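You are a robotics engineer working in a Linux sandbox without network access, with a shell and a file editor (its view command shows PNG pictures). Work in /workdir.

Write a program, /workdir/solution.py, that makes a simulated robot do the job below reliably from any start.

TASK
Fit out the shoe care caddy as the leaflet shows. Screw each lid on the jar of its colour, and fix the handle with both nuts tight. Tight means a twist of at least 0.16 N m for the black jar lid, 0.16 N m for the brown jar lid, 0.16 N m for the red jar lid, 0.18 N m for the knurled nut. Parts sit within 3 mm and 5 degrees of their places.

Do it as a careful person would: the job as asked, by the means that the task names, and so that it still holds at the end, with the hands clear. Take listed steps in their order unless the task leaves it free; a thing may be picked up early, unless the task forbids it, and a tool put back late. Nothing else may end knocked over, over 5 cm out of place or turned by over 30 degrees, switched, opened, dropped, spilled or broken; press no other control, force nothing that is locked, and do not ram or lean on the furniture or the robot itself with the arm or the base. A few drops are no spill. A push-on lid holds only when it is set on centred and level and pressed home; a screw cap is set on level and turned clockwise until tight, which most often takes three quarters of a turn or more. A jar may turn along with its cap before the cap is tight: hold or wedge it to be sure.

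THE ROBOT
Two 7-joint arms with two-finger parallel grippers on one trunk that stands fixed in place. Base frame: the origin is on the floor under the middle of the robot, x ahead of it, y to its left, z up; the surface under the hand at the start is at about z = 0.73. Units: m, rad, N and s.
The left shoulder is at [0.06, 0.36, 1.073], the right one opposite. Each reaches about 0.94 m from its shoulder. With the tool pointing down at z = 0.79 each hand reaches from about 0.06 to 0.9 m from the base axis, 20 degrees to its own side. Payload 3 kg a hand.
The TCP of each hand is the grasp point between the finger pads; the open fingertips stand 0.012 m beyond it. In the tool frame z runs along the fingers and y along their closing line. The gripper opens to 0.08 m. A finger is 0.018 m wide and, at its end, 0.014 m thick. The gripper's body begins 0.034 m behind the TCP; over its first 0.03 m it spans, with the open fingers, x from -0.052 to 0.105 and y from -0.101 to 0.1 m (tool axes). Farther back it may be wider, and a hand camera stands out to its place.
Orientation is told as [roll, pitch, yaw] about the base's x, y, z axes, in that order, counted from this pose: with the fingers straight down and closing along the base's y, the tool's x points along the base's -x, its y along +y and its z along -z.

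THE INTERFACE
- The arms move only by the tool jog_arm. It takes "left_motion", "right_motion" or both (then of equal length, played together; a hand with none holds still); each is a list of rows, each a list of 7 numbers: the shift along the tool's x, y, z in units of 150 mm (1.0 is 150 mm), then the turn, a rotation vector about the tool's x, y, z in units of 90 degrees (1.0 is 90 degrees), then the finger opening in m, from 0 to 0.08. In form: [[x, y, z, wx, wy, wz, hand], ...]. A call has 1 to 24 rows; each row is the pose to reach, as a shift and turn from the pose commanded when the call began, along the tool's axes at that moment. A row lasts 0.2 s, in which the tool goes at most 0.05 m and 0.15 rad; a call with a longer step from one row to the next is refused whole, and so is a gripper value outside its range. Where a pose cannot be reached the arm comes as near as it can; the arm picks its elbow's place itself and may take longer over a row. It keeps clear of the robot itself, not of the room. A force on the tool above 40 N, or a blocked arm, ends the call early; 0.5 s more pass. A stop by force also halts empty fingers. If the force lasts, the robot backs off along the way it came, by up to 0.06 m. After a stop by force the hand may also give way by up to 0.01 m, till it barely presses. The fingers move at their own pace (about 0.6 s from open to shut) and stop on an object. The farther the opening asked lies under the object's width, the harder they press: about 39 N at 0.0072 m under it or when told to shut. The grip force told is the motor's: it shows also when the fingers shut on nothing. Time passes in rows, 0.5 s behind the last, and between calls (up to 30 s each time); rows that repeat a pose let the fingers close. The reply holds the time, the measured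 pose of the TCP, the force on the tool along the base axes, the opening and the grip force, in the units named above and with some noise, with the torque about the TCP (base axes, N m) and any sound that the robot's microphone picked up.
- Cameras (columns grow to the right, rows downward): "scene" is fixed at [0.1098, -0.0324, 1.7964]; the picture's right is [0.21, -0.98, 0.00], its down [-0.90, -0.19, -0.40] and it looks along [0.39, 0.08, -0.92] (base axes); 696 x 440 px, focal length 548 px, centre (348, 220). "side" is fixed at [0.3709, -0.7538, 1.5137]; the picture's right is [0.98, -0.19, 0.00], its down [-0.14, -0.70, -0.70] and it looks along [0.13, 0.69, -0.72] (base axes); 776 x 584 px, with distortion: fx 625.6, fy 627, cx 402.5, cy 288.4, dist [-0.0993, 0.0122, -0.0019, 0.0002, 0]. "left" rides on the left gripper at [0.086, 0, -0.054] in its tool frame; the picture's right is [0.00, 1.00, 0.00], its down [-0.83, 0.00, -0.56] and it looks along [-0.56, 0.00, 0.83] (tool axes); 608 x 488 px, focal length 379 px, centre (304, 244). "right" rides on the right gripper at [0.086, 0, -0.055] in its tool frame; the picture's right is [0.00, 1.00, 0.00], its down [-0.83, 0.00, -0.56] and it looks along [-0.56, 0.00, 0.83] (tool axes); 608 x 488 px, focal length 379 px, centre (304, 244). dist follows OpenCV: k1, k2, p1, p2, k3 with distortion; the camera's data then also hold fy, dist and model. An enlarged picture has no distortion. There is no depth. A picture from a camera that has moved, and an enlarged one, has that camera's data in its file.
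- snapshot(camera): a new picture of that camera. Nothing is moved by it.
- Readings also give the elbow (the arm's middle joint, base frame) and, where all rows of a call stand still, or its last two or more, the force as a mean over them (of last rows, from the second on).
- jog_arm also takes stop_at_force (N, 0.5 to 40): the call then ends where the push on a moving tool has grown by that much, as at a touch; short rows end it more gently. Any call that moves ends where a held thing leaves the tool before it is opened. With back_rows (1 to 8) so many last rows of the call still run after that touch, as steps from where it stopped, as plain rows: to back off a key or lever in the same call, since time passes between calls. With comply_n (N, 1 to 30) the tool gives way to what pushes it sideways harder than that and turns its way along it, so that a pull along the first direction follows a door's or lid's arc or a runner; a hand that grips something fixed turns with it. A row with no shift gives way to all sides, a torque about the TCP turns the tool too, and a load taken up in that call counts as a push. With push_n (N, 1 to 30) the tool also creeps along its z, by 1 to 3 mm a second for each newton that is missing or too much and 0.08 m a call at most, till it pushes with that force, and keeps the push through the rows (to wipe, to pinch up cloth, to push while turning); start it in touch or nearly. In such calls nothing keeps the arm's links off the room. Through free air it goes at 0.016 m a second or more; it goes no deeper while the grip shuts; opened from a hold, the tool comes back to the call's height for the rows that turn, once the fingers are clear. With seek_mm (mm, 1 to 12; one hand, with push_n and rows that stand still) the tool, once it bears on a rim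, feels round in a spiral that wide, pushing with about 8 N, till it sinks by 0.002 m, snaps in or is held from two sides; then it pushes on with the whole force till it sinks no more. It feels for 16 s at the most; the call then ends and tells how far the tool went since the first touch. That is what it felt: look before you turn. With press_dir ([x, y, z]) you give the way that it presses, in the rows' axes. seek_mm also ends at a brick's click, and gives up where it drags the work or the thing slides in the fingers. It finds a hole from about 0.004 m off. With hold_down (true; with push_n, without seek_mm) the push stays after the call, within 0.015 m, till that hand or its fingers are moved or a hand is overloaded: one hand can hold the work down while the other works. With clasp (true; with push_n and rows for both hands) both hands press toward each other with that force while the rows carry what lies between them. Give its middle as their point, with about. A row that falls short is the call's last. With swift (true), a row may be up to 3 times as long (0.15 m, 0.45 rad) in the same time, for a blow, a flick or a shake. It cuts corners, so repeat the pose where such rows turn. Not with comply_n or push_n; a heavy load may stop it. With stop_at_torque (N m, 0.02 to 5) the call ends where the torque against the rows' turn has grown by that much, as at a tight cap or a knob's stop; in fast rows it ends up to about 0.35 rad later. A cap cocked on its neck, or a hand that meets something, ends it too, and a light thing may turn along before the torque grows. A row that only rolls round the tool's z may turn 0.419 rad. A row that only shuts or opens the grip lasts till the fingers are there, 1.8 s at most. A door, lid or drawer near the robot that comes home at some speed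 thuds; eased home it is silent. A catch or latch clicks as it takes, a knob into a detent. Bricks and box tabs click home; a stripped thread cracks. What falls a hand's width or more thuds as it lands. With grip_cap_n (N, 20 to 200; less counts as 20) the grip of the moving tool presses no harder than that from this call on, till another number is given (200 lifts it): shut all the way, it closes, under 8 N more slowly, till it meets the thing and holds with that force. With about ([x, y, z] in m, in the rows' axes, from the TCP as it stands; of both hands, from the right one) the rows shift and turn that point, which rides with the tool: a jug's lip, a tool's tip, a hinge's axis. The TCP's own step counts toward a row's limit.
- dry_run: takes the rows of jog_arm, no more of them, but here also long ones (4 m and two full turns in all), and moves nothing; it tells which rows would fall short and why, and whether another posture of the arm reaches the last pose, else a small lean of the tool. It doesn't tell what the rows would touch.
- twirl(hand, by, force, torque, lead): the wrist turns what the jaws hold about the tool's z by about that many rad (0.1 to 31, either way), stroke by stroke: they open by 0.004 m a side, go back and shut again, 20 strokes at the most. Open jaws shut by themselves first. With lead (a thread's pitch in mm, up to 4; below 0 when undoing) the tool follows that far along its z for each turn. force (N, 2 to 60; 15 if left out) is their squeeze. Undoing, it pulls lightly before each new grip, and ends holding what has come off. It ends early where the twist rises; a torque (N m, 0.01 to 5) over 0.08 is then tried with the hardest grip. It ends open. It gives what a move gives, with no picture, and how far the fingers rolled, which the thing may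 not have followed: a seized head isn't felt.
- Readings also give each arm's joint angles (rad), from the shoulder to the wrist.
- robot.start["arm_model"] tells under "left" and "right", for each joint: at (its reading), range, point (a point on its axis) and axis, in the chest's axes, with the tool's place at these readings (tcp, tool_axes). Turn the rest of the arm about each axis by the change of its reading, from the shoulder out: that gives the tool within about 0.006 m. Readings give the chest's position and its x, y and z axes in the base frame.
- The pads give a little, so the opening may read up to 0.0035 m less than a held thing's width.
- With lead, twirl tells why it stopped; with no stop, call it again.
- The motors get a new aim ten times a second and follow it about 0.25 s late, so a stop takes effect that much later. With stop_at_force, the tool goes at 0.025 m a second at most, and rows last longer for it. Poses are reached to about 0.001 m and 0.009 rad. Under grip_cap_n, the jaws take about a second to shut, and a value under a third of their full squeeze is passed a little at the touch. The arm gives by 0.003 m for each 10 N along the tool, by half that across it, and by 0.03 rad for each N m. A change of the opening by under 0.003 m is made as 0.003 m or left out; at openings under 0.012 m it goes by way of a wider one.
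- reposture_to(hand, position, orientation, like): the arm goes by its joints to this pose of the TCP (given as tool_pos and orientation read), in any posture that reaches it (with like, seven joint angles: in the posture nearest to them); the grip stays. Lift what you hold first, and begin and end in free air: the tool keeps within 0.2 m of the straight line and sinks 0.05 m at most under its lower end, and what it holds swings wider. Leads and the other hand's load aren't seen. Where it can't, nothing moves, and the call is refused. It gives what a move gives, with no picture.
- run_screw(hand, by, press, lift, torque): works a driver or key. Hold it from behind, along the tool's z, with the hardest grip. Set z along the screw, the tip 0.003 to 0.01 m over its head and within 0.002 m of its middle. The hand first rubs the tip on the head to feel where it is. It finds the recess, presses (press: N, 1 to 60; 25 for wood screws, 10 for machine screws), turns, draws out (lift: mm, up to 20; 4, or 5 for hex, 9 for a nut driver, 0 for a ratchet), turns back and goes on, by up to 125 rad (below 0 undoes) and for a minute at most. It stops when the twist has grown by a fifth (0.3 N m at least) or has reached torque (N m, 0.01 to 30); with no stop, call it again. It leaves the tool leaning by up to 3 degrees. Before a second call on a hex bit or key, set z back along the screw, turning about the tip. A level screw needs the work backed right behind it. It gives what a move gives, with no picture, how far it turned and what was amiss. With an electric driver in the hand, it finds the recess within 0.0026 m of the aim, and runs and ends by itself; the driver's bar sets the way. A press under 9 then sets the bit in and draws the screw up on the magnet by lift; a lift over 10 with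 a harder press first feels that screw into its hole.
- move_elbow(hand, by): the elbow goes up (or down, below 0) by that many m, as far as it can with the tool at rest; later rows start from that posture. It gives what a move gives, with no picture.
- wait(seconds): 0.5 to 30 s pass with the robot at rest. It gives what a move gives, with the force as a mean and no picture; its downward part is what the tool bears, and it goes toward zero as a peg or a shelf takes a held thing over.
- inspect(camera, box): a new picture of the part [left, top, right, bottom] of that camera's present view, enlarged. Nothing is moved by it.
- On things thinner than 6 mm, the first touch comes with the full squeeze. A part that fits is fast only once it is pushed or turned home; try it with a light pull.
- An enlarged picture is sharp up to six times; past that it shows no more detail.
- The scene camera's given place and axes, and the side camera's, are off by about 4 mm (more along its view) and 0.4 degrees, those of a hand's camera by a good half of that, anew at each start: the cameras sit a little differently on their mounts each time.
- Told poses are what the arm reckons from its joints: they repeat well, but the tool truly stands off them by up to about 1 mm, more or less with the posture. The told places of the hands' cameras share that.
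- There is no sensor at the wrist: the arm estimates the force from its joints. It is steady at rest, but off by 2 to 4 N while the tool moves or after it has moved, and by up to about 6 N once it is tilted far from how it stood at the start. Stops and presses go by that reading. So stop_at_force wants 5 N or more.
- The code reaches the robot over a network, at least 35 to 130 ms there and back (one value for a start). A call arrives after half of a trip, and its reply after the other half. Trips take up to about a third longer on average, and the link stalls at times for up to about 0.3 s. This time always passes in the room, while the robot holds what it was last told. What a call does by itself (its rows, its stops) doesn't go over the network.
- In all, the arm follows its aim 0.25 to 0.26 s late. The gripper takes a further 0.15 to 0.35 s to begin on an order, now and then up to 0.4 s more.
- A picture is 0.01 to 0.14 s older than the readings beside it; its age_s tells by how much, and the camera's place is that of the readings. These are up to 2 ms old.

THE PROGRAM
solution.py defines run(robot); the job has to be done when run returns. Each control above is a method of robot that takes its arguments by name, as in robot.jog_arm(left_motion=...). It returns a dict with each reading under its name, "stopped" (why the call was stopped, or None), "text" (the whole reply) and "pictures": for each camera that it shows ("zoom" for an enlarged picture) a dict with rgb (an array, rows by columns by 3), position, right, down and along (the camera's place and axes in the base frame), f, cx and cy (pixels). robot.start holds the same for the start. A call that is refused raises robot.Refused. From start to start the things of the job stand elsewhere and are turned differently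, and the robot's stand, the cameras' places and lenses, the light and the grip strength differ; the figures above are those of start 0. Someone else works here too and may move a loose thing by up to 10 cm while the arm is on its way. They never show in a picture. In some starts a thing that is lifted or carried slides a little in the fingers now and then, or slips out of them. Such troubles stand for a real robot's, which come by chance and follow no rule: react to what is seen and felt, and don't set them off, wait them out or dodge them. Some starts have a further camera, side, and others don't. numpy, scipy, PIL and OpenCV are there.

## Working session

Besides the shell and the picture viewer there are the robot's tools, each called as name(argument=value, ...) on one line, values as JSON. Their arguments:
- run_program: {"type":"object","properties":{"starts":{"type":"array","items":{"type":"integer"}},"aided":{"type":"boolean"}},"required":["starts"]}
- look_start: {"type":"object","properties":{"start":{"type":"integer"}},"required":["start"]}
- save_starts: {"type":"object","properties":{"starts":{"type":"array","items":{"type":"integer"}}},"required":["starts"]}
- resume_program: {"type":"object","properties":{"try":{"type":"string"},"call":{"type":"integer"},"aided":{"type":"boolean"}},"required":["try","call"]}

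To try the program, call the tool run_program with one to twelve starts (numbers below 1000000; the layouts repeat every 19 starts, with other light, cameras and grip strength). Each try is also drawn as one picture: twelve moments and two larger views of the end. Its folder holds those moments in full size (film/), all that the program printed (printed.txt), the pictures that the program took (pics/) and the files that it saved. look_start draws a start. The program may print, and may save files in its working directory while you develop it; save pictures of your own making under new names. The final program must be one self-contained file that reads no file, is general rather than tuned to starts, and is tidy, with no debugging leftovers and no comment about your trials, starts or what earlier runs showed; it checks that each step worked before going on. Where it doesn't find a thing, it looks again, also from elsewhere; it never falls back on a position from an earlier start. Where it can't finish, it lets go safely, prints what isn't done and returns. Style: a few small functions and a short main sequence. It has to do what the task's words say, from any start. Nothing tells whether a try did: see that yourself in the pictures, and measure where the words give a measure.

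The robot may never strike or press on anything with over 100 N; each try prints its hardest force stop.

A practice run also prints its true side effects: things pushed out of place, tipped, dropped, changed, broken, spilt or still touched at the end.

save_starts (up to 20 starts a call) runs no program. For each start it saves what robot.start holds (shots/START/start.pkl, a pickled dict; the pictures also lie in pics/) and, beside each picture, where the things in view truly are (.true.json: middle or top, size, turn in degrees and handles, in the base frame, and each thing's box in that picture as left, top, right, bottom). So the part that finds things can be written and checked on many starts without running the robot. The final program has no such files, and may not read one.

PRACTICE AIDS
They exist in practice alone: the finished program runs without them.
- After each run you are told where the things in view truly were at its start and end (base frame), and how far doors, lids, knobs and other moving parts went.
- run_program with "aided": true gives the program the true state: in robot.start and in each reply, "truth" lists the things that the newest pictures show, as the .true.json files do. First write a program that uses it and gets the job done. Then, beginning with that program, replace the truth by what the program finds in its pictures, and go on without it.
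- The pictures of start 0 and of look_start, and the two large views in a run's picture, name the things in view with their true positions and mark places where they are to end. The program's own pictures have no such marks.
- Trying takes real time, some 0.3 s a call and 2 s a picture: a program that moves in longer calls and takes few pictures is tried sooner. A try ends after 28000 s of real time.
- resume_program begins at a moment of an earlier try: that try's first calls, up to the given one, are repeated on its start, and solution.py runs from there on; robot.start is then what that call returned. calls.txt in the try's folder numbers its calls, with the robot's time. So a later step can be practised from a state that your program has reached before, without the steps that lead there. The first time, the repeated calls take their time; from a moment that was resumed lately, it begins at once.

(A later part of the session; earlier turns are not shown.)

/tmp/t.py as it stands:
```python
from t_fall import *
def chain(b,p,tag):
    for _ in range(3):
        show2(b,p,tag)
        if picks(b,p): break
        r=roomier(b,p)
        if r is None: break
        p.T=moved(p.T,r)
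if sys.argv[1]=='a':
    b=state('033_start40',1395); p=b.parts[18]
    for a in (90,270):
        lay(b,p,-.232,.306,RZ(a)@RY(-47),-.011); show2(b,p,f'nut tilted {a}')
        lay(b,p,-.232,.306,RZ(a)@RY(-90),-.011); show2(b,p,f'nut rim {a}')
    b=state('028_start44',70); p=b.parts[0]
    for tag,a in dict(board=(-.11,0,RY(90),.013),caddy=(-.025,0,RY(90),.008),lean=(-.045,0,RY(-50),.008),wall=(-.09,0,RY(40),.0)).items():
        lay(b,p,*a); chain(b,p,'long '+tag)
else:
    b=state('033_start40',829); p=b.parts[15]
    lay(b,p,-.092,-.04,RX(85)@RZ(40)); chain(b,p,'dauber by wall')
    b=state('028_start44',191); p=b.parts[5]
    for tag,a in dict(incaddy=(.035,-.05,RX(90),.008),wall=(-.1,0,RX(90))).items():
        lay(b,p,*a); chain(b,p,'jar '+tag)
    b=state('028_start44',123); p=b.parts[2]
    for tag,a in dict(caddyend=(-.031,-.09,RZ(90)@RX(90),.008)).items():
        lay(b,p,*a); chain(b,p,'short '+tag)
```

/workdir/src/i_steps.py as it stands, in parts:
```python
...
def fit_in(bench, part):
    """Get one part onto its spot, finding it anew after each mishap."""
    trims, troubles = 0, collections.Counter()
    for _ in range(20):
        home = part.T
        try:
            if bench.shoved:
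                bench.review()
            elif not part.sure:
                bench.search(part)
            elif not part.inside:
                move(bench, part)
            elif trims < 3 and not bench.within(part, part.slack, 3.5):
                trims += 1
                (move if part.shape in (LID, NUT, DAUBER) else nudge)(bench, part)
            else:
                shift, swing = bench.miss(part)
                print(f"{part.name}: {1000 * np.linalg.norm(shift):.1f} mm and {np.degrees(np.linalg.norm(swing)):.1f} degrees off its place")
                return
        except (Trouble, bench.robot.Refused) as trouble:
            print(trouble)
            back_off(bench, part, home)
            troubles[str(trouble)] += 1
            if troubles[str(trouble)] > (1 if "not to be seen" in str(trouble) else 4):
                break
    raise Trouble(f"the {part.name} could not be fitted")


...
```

run_program(starts=[78,96], aided=true)

```text
start 78: the program ran to its end; ended at 8235 s after 3733 calls; force stops 2, the hardest at 40 N; side effects: caddy dauber black on the floor; caddy dauber red on the floor; picture: runs/034_start78/film.png
truly, at the start (base frame, m): long divider middle [0.391, 0.041, 0.763], turned -90.0 degrees; short divider middle [0.423, -0.164, 0.763], turned -90.0 degrees; short divider middle [0.423, -0.206, 0.763], turned -90.0 degrees; short divider middle [0.423, -0.248, 0.763], turned -90.0 degrees; black cream jar middle [0.649, 0.391, 0.76], turned -2.0 degrees; black cream dauber middle [0.338, -0.184, 0.789], turned -90.0 degrees; brown cream jar middle [0.476, 0.407, 0.766], turned -166.0 degrees; brown cream dauber middle [0.338, -0.239, 0.789], turned -90.0 degrees; red cream jar middle [0.379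, 0.365, 0.766], turned -4.0 degrees; red cream dauber middle [0.338, -0.294, 0.789], turned -90.0 degrees; dauber block middle [0.592, -0.16, 0.763], turned -170.0 degrees; shine sponge middle [0.677, -0.058, 0.754], turned 63.0 degrees; horsehair brush middle [0.573, -0.299, 0.763], turned 127.0 degrees; caddy handle middle [0.335, 0.041, 0.748], turned -90.0 degrees; black jar lid middle [0.626, 0.274, 0.747], turned -94.0 degrees; brown jar lid middle [0.515, 0.263, 0.748], turned -172.0 degrees
truly, at the end (base frame, m): long divider middle [0.522, 0.041, 0.771], turned -90.0 degrees; short divider middle [0.49, 0.111, 0.771], turned -91.0 degrees; short divider middle [0.49, 0.042, 0.771], turned -90.0 degrees; short divider middle [0.489, -0.027, 0.771], turned -91.0 degrees; black cream jar middle [0.49, 0.145, 0.774], turned 168.0 degrees; black cream dauber middle [0.192, -0.376, 0.01], turned 160.0 degrees; brown cream jar middle [0.49, 0.077, 0.774], turned -176.0 degrees; brown cream dauber middle [0.366, 0.031, 0.751], turned 3.0 degrees; red cream jar middle [0.49, 0.008, 0.774], turned 110.0 degrees; red cream dauber middle [0.238, -0.144, 0.01], turned -12.0 degrees; dauber block middle [0.552, 0.124, 0.771], turned -89.0 degrees; shine sponge middle [0.49, -0.063, 0.773], turned 179.0 degrees; horsehair brush middle [0.555, -0.011, 0.771], turned 90.0 degrees; caddy handle middle [0.33, 0.041, 0.748], turned -90.0 degrees; black jar lid middle [0.49, 0.145, 0.8], turned 34.0 degrees; brown jar lid middle [0.49, 0.077, 0.795], turned -17.0 degrees
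wn dauber at [  6. -26. 119.] | found [-170.   35.   20.] z[ 0.9 -0.3 -0.2] err 2 | pass right 0.012 | the brown dauber does not go in | the brown dauber sits badly in the fingers | found [-123.   -3.   10.] z[ 0.4 -0.9  0.1] err 1 | lay left 0.022 | pass right 0.012 | the brown dauber does not go in | the brown dauber does not go in | the brown dauber does not go in | the brown dauber does not go in | SKIP brown dauber the brown dauber could not be fitted | DROP red dauber at [ -72. -304.  105.] | found [ -59. -350.    9.] z[ 0.3 -1.   0.1] err 1 | pass right 0.012 | the red dauber does not go in | the red dauber does not go in | the red dauber does not go in | the red dauber does not go in | the red dauber does not go in | SKIP red dauber the red dauber could not be fitted | found [151. 142.  -5.] z[ 0.1 -0.  -1. ] err 1 | pass left 0.055 | the hand has no room to turn the black lid | found [-28. 104.  60.] z[-0.  0.  1.] err 2 | the hand has no room to turn the black lid | found [-28. 104.  60.] z[0. 0. 1.] err 2 | the hand has no room to turn the black lid | found [-28. 104.  60.] z[-0.  0.  1.] err 2 | the hand has no room to turn the black lid | found [-28. 104.  60.] z[ 0. -0.  1.] err 2 | the hand has no room to turn the black lid | SKIP black lid the black lid could not be fitted | nudge [ 3.9  3.  -0.5] [ 0.1 -0.1  0.2] | nudge [ 1.1  0.9 -0.9] [-0.2  0.  -0.9] | dauber block: 1.3/1.1 | SKIP black dauber the black dauber is not to be seen | the brown dauber does not go in | found [-152.  -10.   10.] z[ 0.2 -1.   0.1] err 1 | lay None None | no hand can get at the brown dauber | found [-152.  -10.   10.] z[ 0.2 -1.   0.1] err 1 | lay None None | no hand can get at the brown dauber | found [-152.  -10.   10.] z[ 0.2 -1.   0.1] err 1 | lay None None | no hand can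 get at the brown dauber | found [-152.  -10.   10.] z[ 0.2 -1.   0.1] err 1 | lay None None | SKIP brown dauber no route | SKIP red dauber the red dauber is not to be seen | stand right 0.026 | stand right 0.026 | stand left 0.026 | stand right 0.026 | stand left 0.026 | stand left 0.026 | stand right 0.026 | stand left 0.026 | stand right 0.026 | stand left 0.026 | stand right 0.026 | stand left 0.026 | stand left 0.026 | stand right 0.026 | stand left 0.026 | stand left 0.026 | stand right 0.026 | stand left 0.026 | stand right 0.026 | stand left 0.026 | SKIP handle the handle could not be fitted | Stopping: needed. Not done: black lid, black dauber, brown dauber, red dauber, handle, nut

start 96: the program ran to its end; ended at 5537 s after 2474 calls; force stops 2, the hardest at 40 N; side effects: caddy dauber black on the floor; picture: runs/034_start96/film.png
truly, at the start (base frame, m): long divider middle [0.441, -0.059, 0.763], turned -90.0 degrees; short divider middle [0.473, -0.264, 0.763], turned -90.0 degrees; short divider middle [0.473, -0.306, 0.763], turned -90.0 degrees; short divider middle [0.473, -0.348, 0.763], turned -90.0 degrees; black cream jar middle [0.63, 0.348, 0.761], turned -96.0 degrees; black cream dauber middle [0.388, -0.284, 0.789], turned -90.0 degrees; brown cream jar middle [0.538, 0.286, 0.766], turned -90.0 degrees; brown cream dauber middle [0.388, -0.339, 0.789], turned -90.0 degrees; red cream jar middle [0.436, 0.271, 0.766], turned -80.0 degrees; red cream dauber middle [0.388, -0.394, 0.789], turned -90.0 degrees; dauber block middle [0.558, -0.304, 0.763], turned -90.0 degrees; shine sponge middle [0.701, -0.067, 0.76], turned 63.0 degrees; horsehair brush middle [0.573, -0.411, 0.763], turned 0.0 degrees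; caddy handle middle [0.385, -0.059, 0.748], turned -90.0 degrees; black jar lid middle [0.667, 0.205, 0.748], turned -173.0 degrees; brown jar lid middle [0.528, 0.159, 0.748], turned -105.0 degrees
truly, at the end (base frame, m): long divider middle [0.57, -0.064, 0.771], turned -91.0 degrees; short divider middle [0.537, -0.132, 0.771], turned -91.0 degrees; short divider middle [0.538, 0.006, 0.771], turned -91.0 degrees; short divider middle [0.537, -0.064, 0.771], turned -91.0 degrees; black cream jar middle [0.539, 0.041, 0.774], turned 104.0 degrees; black cream dauber middle [0.48, -0.237, 0.01], turned -84.0 degrees; brown cream jar middle [0.538, -0.029, 0.774], turned 175.0 degrees; brown cream dauber middle [0.603, 0.022, 0.809], turned 163.0 degrees; red cream jar middle [0.536, -0.098, 0.774], turned 23.0 degrees; red cream dauber middle [0.603, -0.012, 0.809], turned 134.0 degrees; dauber block middle [0.604, 0.022, 0.771], turned -91.0 degrees; shine sponge middle [0.537, -0.166, 0.773], turned 178.0 degrees; horsehair brush middle [0.596, -0.111, 0.773], turned 89.0 degrees; caddy handle middle [0.569, -0.064, 0.866], turned -91.0 degrees; black jar lid middle [0.539, 0.041, 0.795], turned -9.0 degrees; brown jar lid middle [0.538, -0.029, 0.795], turned 24.0 degrees
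 [160.  75.  14.] z[ 0.  0. -1.] err 1 | pass left 0.055 | brown jar: 0.3/0.0 | DROP red jar at [-86. 134.  94.] | found [-197.  238.   29.] z[-0.6 -0.8  0. ] err 2 | stand right 0.055 | the red jar is not where it should be | found [-132.    4.   25.] z[0. 0. 1.] err 1 | red jar: 0.6/0.0 | DROP black lid at [-78. 111. 108.] | found [-109.  123.   16.] z[-0.1 -0.3 -0.9] err 3 | pass right 0.055 | black lid: 0.2/0.0 | DROP brown lid at [-108.  155.   85.] | found [-108.  153.    8.] z[-0.  0.  1.] err 3 | brown lid: 0.4/0.0 | DROP red lid at [-74. -19.  81.] | found [-129.  -13.    7.] z[ 0. -0. -1.] err 121 | pass right 0.055 | red lid: 0.5/0.0 | found [136.  -6.  18.] z[ 0.3 -0.1  1. ] err 0 | DROP sponge at [ 99. -29.  87.] | found [319. -72.  17.] z[-1.  -0.2 -0. ] err 2 | stand right 0.056 | the fingers met something on their way to the sponge | found [319. -72.  17.] z[-1.  -0.2 -0. ] err 1 | stand right 0.056 | nudge [-0.3 -4.2  0.5] [-0.2  0.1 -0.3] | sponge: 1.3/0.6 | DROP brush at [ 55. -62.  87.] | found [ 39. -54.  49.] z[-0.6  0.   0.8] err 1 | lay None None | lay None None | no hand can take the brush as it lies | found [ 37. -49.  49.] z[ 0.7 -0.  -0.7] err 4 | lay None None | lay None None | SKIP brush no route | DROP dauber block at [  64. -200.  101.] | found [  31. -235.   21.] z[0. 0. 1.] err 1 | dauber block: 1.4/0.1 | DROP black dauber at [ 28. 101. 114.] | SKIP black dauber the black dauber is not to be seen | DROP brown dauber at [ 47.  80. 113.] | found [-4. 61. 64.] z[-1.   0.2  0.1] err 1 | pass right 0.012 | brown dauber: 0.9/0.0 | DROP red dauber at [  84. -182.  105.] | found [ 120. -157.    4.] z[ 0.8  0.6 -0.1] err 2 | pass right 0.012 | red dauber: 0.7/0.0 | brown lid: 0.4/0.0 | found [ 30. -48.  31.] z[-1. -0.  0.] err 2 | lay None None |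 SKIP brush no route | SKIP black dauber the black dauber is not to be seen | DROP handle at [-140.    8.   66.] | found [-153.   10.    8.] z[0. 0. 1.] err 2 | stand left 0.026 | the handle is not where it should be | found [-188.   25.    7.] z[0. 0. 1.] err 25 | the handle is not where it should be | found [ 29. -43.  63.] z[ 0.1 -0.   1. ] err 1 | handle: 0.4/0.4 | stand left 0.025 | the nut is not where it should be | found [-183.  168.    8.] z[ 0. -0.  1.] err 9999 | DROP nut at [ -6. 147. 170.] | found [-60. 174.   8.] z[0. 0. 1.] err 9999 | nut: 0.7/0.0 | stand left 0.025 | DROP nut at [-25. -38. 153.] | found [-24. -39.  68.] z[0. 0. 1.] err 9999 | stand left 0.025 | nut: 0.8/0.0
```

```bash
cd /workdir; for r in 034_start78 034_start96; do echo == $r; grep -n "^##" runs/$r/log.txt | sed -e 's/## //; s/ mm and /\//; s/ degrees off its place//' | cut -c1-70 | head -75 | tr '\n' '|'; echo; grep -n "40 N\|blocked" runs/$r/log.txt | cut -c1-170; done
```

```text
== 034_start78
138:long divider: 0.5/0.1|176:short divider: 1.4/0.1|214:short divider: 0.6/0.5|252:short divider: 1.0/0.5|275:DROP black jar at [-28. 240.  88.]|302:found [-65. 236.  28.] z[-0.9  0.4 -0. ] err 1|304:stand left 0.055|334:the black jar is not where it should be|359:found [-130.   -1.   25.] z[-0.  0.  1.] err 1|396:black jar: 0.6/0.0|416:DROP brown jar at [ 98. 138.  94.]|441:found [143. 139.  17.] z[ 1. -0.  0.] err 1|443:stand left 0.055|513:brown jar: 0.8/0.0|536:DROP red jar at [-123.  230.   84.]|561:found [-114.  273.   28.] z[ 0.  1. -0.] err 1|563:stand left 0.055|629:red jar: 0.8/0.0|649:DROP black lid at [ 91. 145.  83.]|674:found [-28. 104.  47.] z[-0.1  0.1  1. ] err 126|676:lay None None|677:no hand can take the black lid as it lies|751:found [-28. 102.  48.] z[-0.  -0.1  1. ]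 err 127|753:lay None None|754:no hand can take the black lid as it lies|828:found [-28. 103.  48.] z[ 0.  -0.1  1. ] err 126|830:lay None None|831:no hand can take the black lid as it lies|905:found [-28. 102.  48.] z[-0.1 -0.1  1. ] err 127|907:lay None None|908:SKIP black lid no route|930:DROP brown lid at [130. 189. 106.]|955:found [114. 200.   5.] z[-0.3 -0.  -0.9] err 1|957:pass left 0.055|967:the fingers met something on their way to the brown lid|992:found [114. 199.   5.] z[-0.3  0.  -0.9] err 1|994:pass left 0.055|1135:brown lid: 1.0/0.0|1158:DROP red lid at [-120.  183.   83.]|1185:found [-120.  183.    7.] z[-0.  0.  1.] err 180|1285:red lid: 1.0/0.0|1306:DROP sponge at [  46. -108.  171.]|1383:found [ 41. -89.  53.] z[-0.6  0.   0.8] err 0|1385:stand right 0.056|1451:nudge [-0.7  3.9  0.5] [ 0.2 -0.3  0.2]|1470:sponge: 1.3/0.3|1490:DROP brush at [ 105. -117.   96.]|1515:found [ 107. -117.   46.] z[-0.   0.4  0.9] err 1|1552:brush: 0.8/0.1|1572:DROP dauber block at [119.  -7.  80.]|1599:found [145. -23.  17.] z[-0.2  0.1 -1. ] err 2|1601:pass left 0.048|1664:dauber block: 0.2/0.4|1687:DROP black dauber at [-28. -59. 122.]|1716:found [-120.    8.    9.] z[ 0.7 -0.7  0.1] err 1|1718:pass right 0.012|1807:the black dauber does not go in|1887:the black dauber does not go in|1967:the black dauber does not go in|2052:the black dauber does not go in|2320:SKIP black dauber the black dauber is not to be seen|2345:DROP brown dauber at [  6. -26. 119.]|2429:found [-170.   35.   20.] z[ 0.9 -0.3 -0.2] err 2|2431:pass right 0.012|2521:the brown dauber does not go in|2592:the brown dauber sits badly in the fingers|2634:found [-123.   -3.   10.] z[ 0.4 -0.9  0.1] err 1|2636:lay left 0.022|2667:pass right 0.012|2757:the brown dauber does not go in|2839:the brown dauber does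 not go in|2919:the brown dauber does not go in|2999:the brown dauber does not go in|3020:SKIP brown dauber the brown dauber could not be fitted|3042:DROP red dauber at [ -72. -304.  105.]|
4657: #3339 jog_a l t=7549 [330.3  97.9 755.2] [ 0.    0.   -1.57] F [ 1  0 -2] op=25.3 {'stop_at_force': 10} stopped in row 10 (left hand): the force on the tool passed 
4756: #3405 jog_a l t=7662 [330.7 100.3 755.4] [-0.01 -0.   -1.57] F [ 0  0 -2] op=25.3 {'stop_at_force': 10} stopped in row 10 (left hand): the force on the tool passed 
== 034_start96
138:long divider: 0.6/0.1|176:short divider: 1.7/0.3|214:short divider: 1.6/0.4|252:short divider: 1.4/0.2|275:DROP black jar at [-55. 243.  93.]|300:found [-92. 245.  29.] z[-0.9  0.4 -0. ] err 3|302:stand left 0.055|332:the black jar is not where it should be|359:found [-122.    9.   25.] z[0. 0. 1.] err 1|399:black jar: 0.7/0.0|419:DROP brown jar at [77. 74. 88.]|446:found [160.  75.  14.] z[ 0.  0. -1.] err 1|448:pass left 0.055|514:brown jar: 0.3/0.0|537:DROP red jar at [-86. 134.  94.]|620:found [-197.  238.   29.] z[-0.6 -0.8  0. ] err 2|622:stand right 0.055|655:the red jar is not where it should be|680:found [-132.    4.   25.] z[0. 0. 1.] err 1|717:red jar: 0.6/0.0|741:DROP black lid at [-78. 111. 108.]|766:found [-109.  123.   16.] z[-0.1 -0.3 -0.9] err 3|768:pass right 0.055|952:black lid: 0.2/0.0|975:DROP brown lid at [-108.  155.   85.]|1002:found [-108.  153.    8.] z[-0.  0.  1.] err 3|1105:brown lid: 0.4/0.0|1129:DROP red lid at [-74. -19.  81.]|1156:found [-129.  -13.    7.] z[ 0. -0. -1.] err 121|1158:pass right 0.055|1291:red lid: 0.5/0.0|1315:found [136.  -6.  18.] z[ 0.3 -0.1  1. ] err 0|1334:DROP sponge at [ 99. -29.  87.]|1411:found [319. -72.  17.] z[-1.  -0.2 -0. ] err 2|1413:stand right 0.056|1423:the fingers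 met something on their way to the sponge|1500:found [319. -72.  17.] z[-1.  -0.2 -0. ] err 1|1502:stand right 0.056|1572:nudge [-0.3 -4.2  0.5] [-0.2  0.1 -0.3]|1596:sponge: 1.3/0.6|1617:DROP brush at [ 55. -62.  87.]|1694:found [ 39. -54.  49.] z[-0.6  0.   0.8] err 1|1696:lay None None|1714:lay None None|1715:no hand can take the brush as it lies|1789:found [ 37. -49.  49.] z[ 0.7 -0.  -0.7] err 4|1791:lay None None|1809:lay None None|1810:SKIP brush no route|1832:DROP dauber block at [  64. -200.  101.]|1857:found [  31. -235.   21.] z[0. 0. 1.] err 1|1894:dauber block: 1.4/0.1|1915:DROP black dauber at [ 28. 101. 114.]|2178:SKIP black dauber the black dauber is not to be seen|2201:DROP brown dauber at [ 47.  80. 113.]|2227:found [-4. 61. 64.] z[-1.   0.2  0.1] err 1|2229:pass right 0.012|2296:brown dauber: 0.9/0.0|2319:DROP red dauber at [  84. -182.  105.]|2343:found [ 120. -157.    4.] z[ 0.8  0.6 -0.1] err 2|2345:pass right 0.012|2412:red dauber: 0.7/0.0|2518:brown lid: 0.4/0.0|2592:found [ 30. -48.  31.] z[-1. -0.  0.] err 2|2594:lay None None|2595:SKIP brush no route|2843:SKIP black dauber the black dauber is not to be seen|2865:DROP handle at [-140.    8.   66.]|2890:found [-153.   10.    8.] z[0. 0. 1.] err 2|2892:stand left 0.026|2934:the handle is not where it should be|2961:found [-188.   25.    7.] z[0. 0. 1.] err 25|3001:the handle is not where it should be|3026:found [ 29. -43.  63.] z[ 0.1 -0.   1. ] err 1|3066:handle: 0.4/0.4|
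1418: #979 jog_a r t=1981 [ 846.5 -139.4  836.9] [-0.01 -0.54  0.2 ] F [ 0 -1  0] op=63.6  stopped in row 3 (right hand): the force on the tool passed its limit at 40 N (
1799: #1279 jog_a r t=2626 [ 607.  -108.8  834. ] [-0.    0.    2.09] F [0 0 0] op=8.0 {'push_n': 8} stopped in row 2 (right hand): the force on the tool passed its limit
```

View /workdir/runs/034_start96/film.png

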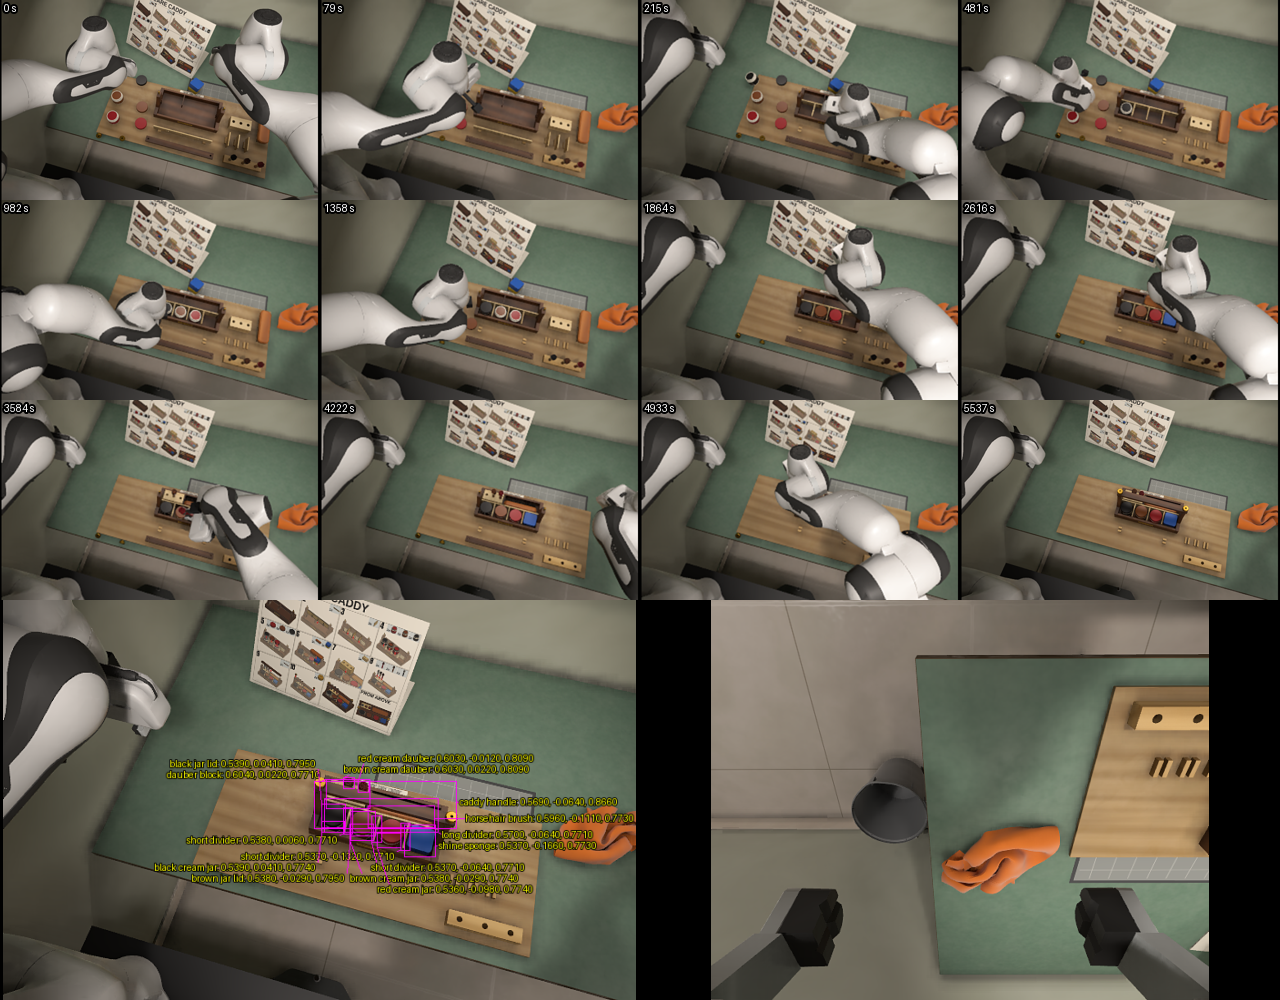

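```bash
cd /workdir; ls; wc -l src/*.py; cat dev/mk.sh; cat dev/tail_log.py; ls dev runs | head -120
```

```text
__pycache__
dev
pics
runs
shots
solution.py
src
start0
truth_all.txt
  174 src/a_arm.py
  115 src/b_shapes.py
  120 src/c_parts.py
  119 src/d_vision.py
  102 src/e_hand.py
  260 src/f_find.py
  218 src/g_plan.py
  200 src/h_bench.py
  377 src/i_steps.py
 1685 total
#!/bin/bash
cd /workdir; cat src/*.py $(for t in "$@"; do echo dev/tail_$t.py; done) > solution.py; python3 -m py_compile solution.py && echo ok


# ---- dev logging
import pickle, time, os, traceback, builtins
np.set_printoptions(precision=4,suppress=True,linewidth=220)
_LOG=open('log.txt','w'); _B=[None]; _N=[0]
def log(*a): builtins.print(*a,file=_LOG,flush=True)
def print(*a): log('##',*a)
def err(A,B): return np.r_[(A[:3,3]-B[:3,3])*1000,turn_of(A[:3,:3]@B[:3,:3].T)*1000].round(1)
_NAMES={id(v):k for k,v in list(globals().items()) if isinstance(v,Shape)}
_Q=[0]; _fit=fit
def fit(shape,guess,views,reach,*a,**k):
    T,sh=_fit(shape,guess,views,reach,*a,**k)
    if not _Q[0]: log(f'   fit {_NAMES[id(shape)]} n={len(views)} r={reach*1000:.0f} share={sh:.2f}',err(T,guess))
    return T,sh
_locate=locate
def locate(part,sweep,others):
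    _Q[0]+=1; t=time.process_time(); r=_locate(part,sweep,others); _Q[0]-=1
    log(f'  locate {part.name} {r[0]:.2f}',r[1] is not None and (place(inv(_B[0].board)@r[1],part.shape.middle)*1000).round(),r[1] is not None and r[1][:3,2].round(2),f'{time.process_time()-t:.0f}s'); return r
_route=route
def route(bench,part):
    t=time.process_time(); w,d=_route(bench,part); Z=pose(bench.board[:3,3],DOWN)
    log(f'== {part.name} {w.hand and w.hand.side} {d} cost={w.cost:.1f}',*([f'hold={w.hold.cost:.2f} w={w.hold.width} take',err(w.take,Z).round(),'put',w.put is not None and err(w.put,Z).round()] if w.hand else []),f'{time.process_time()-t:.0f}s'); return w,d
class _Robot:
    def __init__(s,r): s.r=r; s.start=r.start; s.Refused=r.Refused
    def __getattr__(s,k):
        def call(**a):
            _N[0]+=1
            try: r=getattr(s.r,k)(**a)
            except s.Refused as e: log('  REFUSED',k,e); raise
            if k=='snapshot': log(f' #{_N[0]} look {a["camera"]}'); return r
            h=a.get('hand') or ('left' if 'left_motion' in a else 'right'); opts={x:y for x,y in a.items() if x in('push_n','stop_at_force','by','seek_mm')}
            snd=[l for l in r['text'].split('\n') if l.startswith(('sound','heard','micro'))]
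            log(f' #{_N[0]} {k[:5]} {h[0]} t={r["clock"]:.0f}',(np.array(r[h+'_tool_pos'])*1000).round(1),np.round(r[h+'_orientation'],2),'F',np.round(r[h+'_force']).astype(int),*(['Tz',r[h+'_wrist_torque'][2]] if 'stop_at_torque' in a or k=='twirl' else []),f'op={r[h+"_opening"]*1000:.1f}',opts or '',(r['stopped'] or '')[:110],*snd)
            return r
        return call
_init=Bench.__init__
def _newinit(self,robot): _init(self,robot); _B[0]=self; self.reviewed=False
Bench.__init__=_newinit
def _save():
    b=_B[0]; os.makedirs('st',exist_ok=True)
    pickle.dump(dict(board=b.board,caddy=b.caddy,hands=[(h.correction,h.wood) for h in b.hands],parts=[(p.T,p.sure,p.inside) for p in b.parts],model=b.robot.start['arm_model']),open(f'st/{_N[0]}.pkl','wb'))
_fit_in=fit_in
def fit_in(bench,part):
    if part.inside and RESUME and not bench.reviewed: return
    _save(); log(f'STATE {_N[0]} {part.name}'); _fit_in(bench,part)
RESUME=open('/workdir/dev/resume.txt').read().strip() if os.path.exists('/workdir/dev/resume.txt') else ''
_run=run
def run(robot):
    t=time.time()
    if RESUME:
        st=pickle.load(open(f'/workdir/runs/{RESUME}','rb')); robot.start.setdefault('arm_model',st['model']); _N[0]=int(os.path.basename(RESUME)[:-4])
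        def survey(b):
            b.board,b.caddy=st['board'],st['caddy']
            for h,(c,w) in zip(b.hands,st['hands']): h.correction,h.wood=c,w; h.jaws=min(round(h.opening,3),.08)
            for p,x in zip(b.parts,st['parts']): p.T,p.sure,p.inside=x
            import glob; fs=sorted(glob.glob(f'/workdir/runs/{os.path.dirname(RESUME)}/views_*.pkl'),key=lambda f:int(f.split('_')[-1][:-4]))[:4]
            for k,f in enumerate(fs): b.hands[k//2].surveyed+=[_unpack(d,b.board) for d in pickle.load(open(f,'rb'))[1]]
        Bench.survey=survey
    try: _run(_Robot(robot))
    except Exception: log(traceback.format_exc()); builtins.print(traceback.format_exc()[-600:])
    _LOG.close(); L=[l[3:].strip() for l in open('log.txt') if l.startswith('##')]
    builtins.print(f'{time.time()-t:.0f}s;',' | '.join(l.replace(' mm and ','/').replace(' degrees off its place','')[:90] for l in L))
_gaze=gaze
def gaze(b,h,p):
    r=_gaze(b,h,p); log(f'   height {r*1000:.1f}'); return r

def _pack(v): return dict(told=v.told,T=v.T,f=v.f,centre=v.centre,wood=v.wood,jpg=cv2.imencode('.jpg',v.levels[0].clip(0,255).astype(np.uint8),[cv2.IMWRITE_JPEG_QUALITY,97])[1],fing=v.screens[0][1],op=round(2000*v.screens[0][0].solids[0].corners[:,1].max()/-1))
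_look_at=Bench.look_at
def _new_look_at(self,x,y,d,hand=None):
    vs=_look_at(self,x,y,d,hand); _save(); pickle.dump(((x,y,d),[_pack(v) for v in vs]),open(f'st/views_{_N[0]}.pkl','wb')); return vs
Bench.look_at=_new_look_at
_cal=Bench.calibrate
def _new_cal(self,hand):
    vs=_cal(self,hand); os.makedirs('st',exist_ok=True); pickle.dump((None,[_pack(v) for v in vs]),open(f'st/views_{_N[0]}.pkl','wb')); return vs
Bench.calibrate=_new_cal
_nudge=nudge
def nudge(b,p):
    s,w=b.miss(p); print('nudge',(s*1000).round(1),np.degrees(w).round(1)); _nudge(b,p)
_review=Bench.review
def _new_review(self):
    log('REVIEW'); _review(self); self.reviewed=True
    for p in self.parts:
        if p.inside: log('   review',p.name,(self.miss(p)[0]*1000).round(1),np.degrees(self.miss(p)[1]).round(1))
Bench.review=_new_review
_again=Hand.look_again
def _new_again(self):
    vs=_again(self); _save(); pickle.dump(('again',[_pack(v) for v in vs]),open(f'st/views_{_N[0]}.pkl','wb')); return vs
Hand.look_again=_new_again
_spot=Bench.spot
def _new_spot(self,part,views,guess,reach,*but):
    _Q[0]+=1; t=time.process_time(); r=_spot(self,part,views,guess,reach,*but); _Q[0]-=1
    log(f'  spot {part.name} guess',(self.on_board(part,guess)*1000).round(),f'reach {reach:.2f} but',[p.name for p in but],f'-> {r[0]:.2f}',(place(inv(self.board)@r[1],part.shape.middle)*1000).round(),(self.board[:3,:3].T@r[1][:3,:3])[2].round(2),f'{time.process_time()-t:.0f}s'); return r
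Bench.spot=_new_spot
_strayed=Bench.strayed
def _new_strayed(self,*a):
    _Q[0]+=1; r=_strayed(self,*a); _Q[0]-=1; return r
Bench.strayed=_new_strayed
_arch=arch
def arch(b,h,p,goal):
    path=_arch(b,h,p,goal); log('   arch z',np.array([place(T@h.held,p.shape.cloud)[:,2].min()-b.board[2,3] for T in path[::4]]).round(3)*1000); return path
def _unpack(d,board):
    v=View.__new__(View); v.told,v.T,v.f,v.centre,v.wood=d['told'],d['T'],d['f'],d['centre'],d['wood']
    im=cv2.imdecode(d['jpg'],1).astype(np.float32); v.levels=[im]; v.size=np.array(im.shape[1::-1]); v.former=None
    v.screens=[(fingers(abs(d['op'])),d['fing']),(RACKS,board)]; return v
dev:
ba.py
ba_caddy.py
ba_caddy2.py
ba_caddy3.py
board.py
cache_0.pkl
cache_1.pkl
cache_10.pkl
cache_11.pkl
cache_13.pkl
cache_14.pkl
cache_15.pkl
cache_16.pkl
cache_17.pkl
cache_2.pkl
cache_3.pkl
cache_4.pkl
cache_5.pkl
cache_6.pkl
cache_7.pkl
cache_8.pkl
cache_9.pkl
dims.py
dims2.py
dims3.py
dims4.py
dims5.py
dims6.py
drop.txt
e_cal.pkl
e_right0.npy
ed.py
fing.py
geo.py
grid.py
lab.py
lg.sh
lib0.py
lsq.py
mk.sh
mount.py
mount2.py
new_find.py
pics.py
sheet.py
spread.py
t1.py
t_arch.py
t_caddy.py
t_cal.py
t_case.py
t_col.py
t_fall.py
t_find.py
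t_find2.py
t_find3.py
t_find4.py
t_ik.py
t_nut.py
t_nut2.py
t_plan.py
t_route.py
t_show.py
t_spot.py
t_surv.py
tail_cal.py
tail_data.py
tail_drop.py
tail_log.py
tail_skip.py
tail_survey.py
tail_sv2.py
tail_x0.py
tail_x1.py
tail_x2.py
tail_x3.py

runs:
002_start0
003_start0
004_start0
005_start0
005_start1
005_start10
005_start5
006_start0
006_start1
006_start2
006_start3
006_start4
006_start5
006_start6
006_start7
006_start8
006_start9
007_start0
008_start0
009_start1
009_start2
009_start3
009_start4
009_start5
009_start6
009_start7
009_start8
009_start9
010_start10
010_start11
010_start12
010_start13
010_start14
010_start15
010_start16
010_start17
010_start18
010_start4
010_start8
011_start0
012_start0
```

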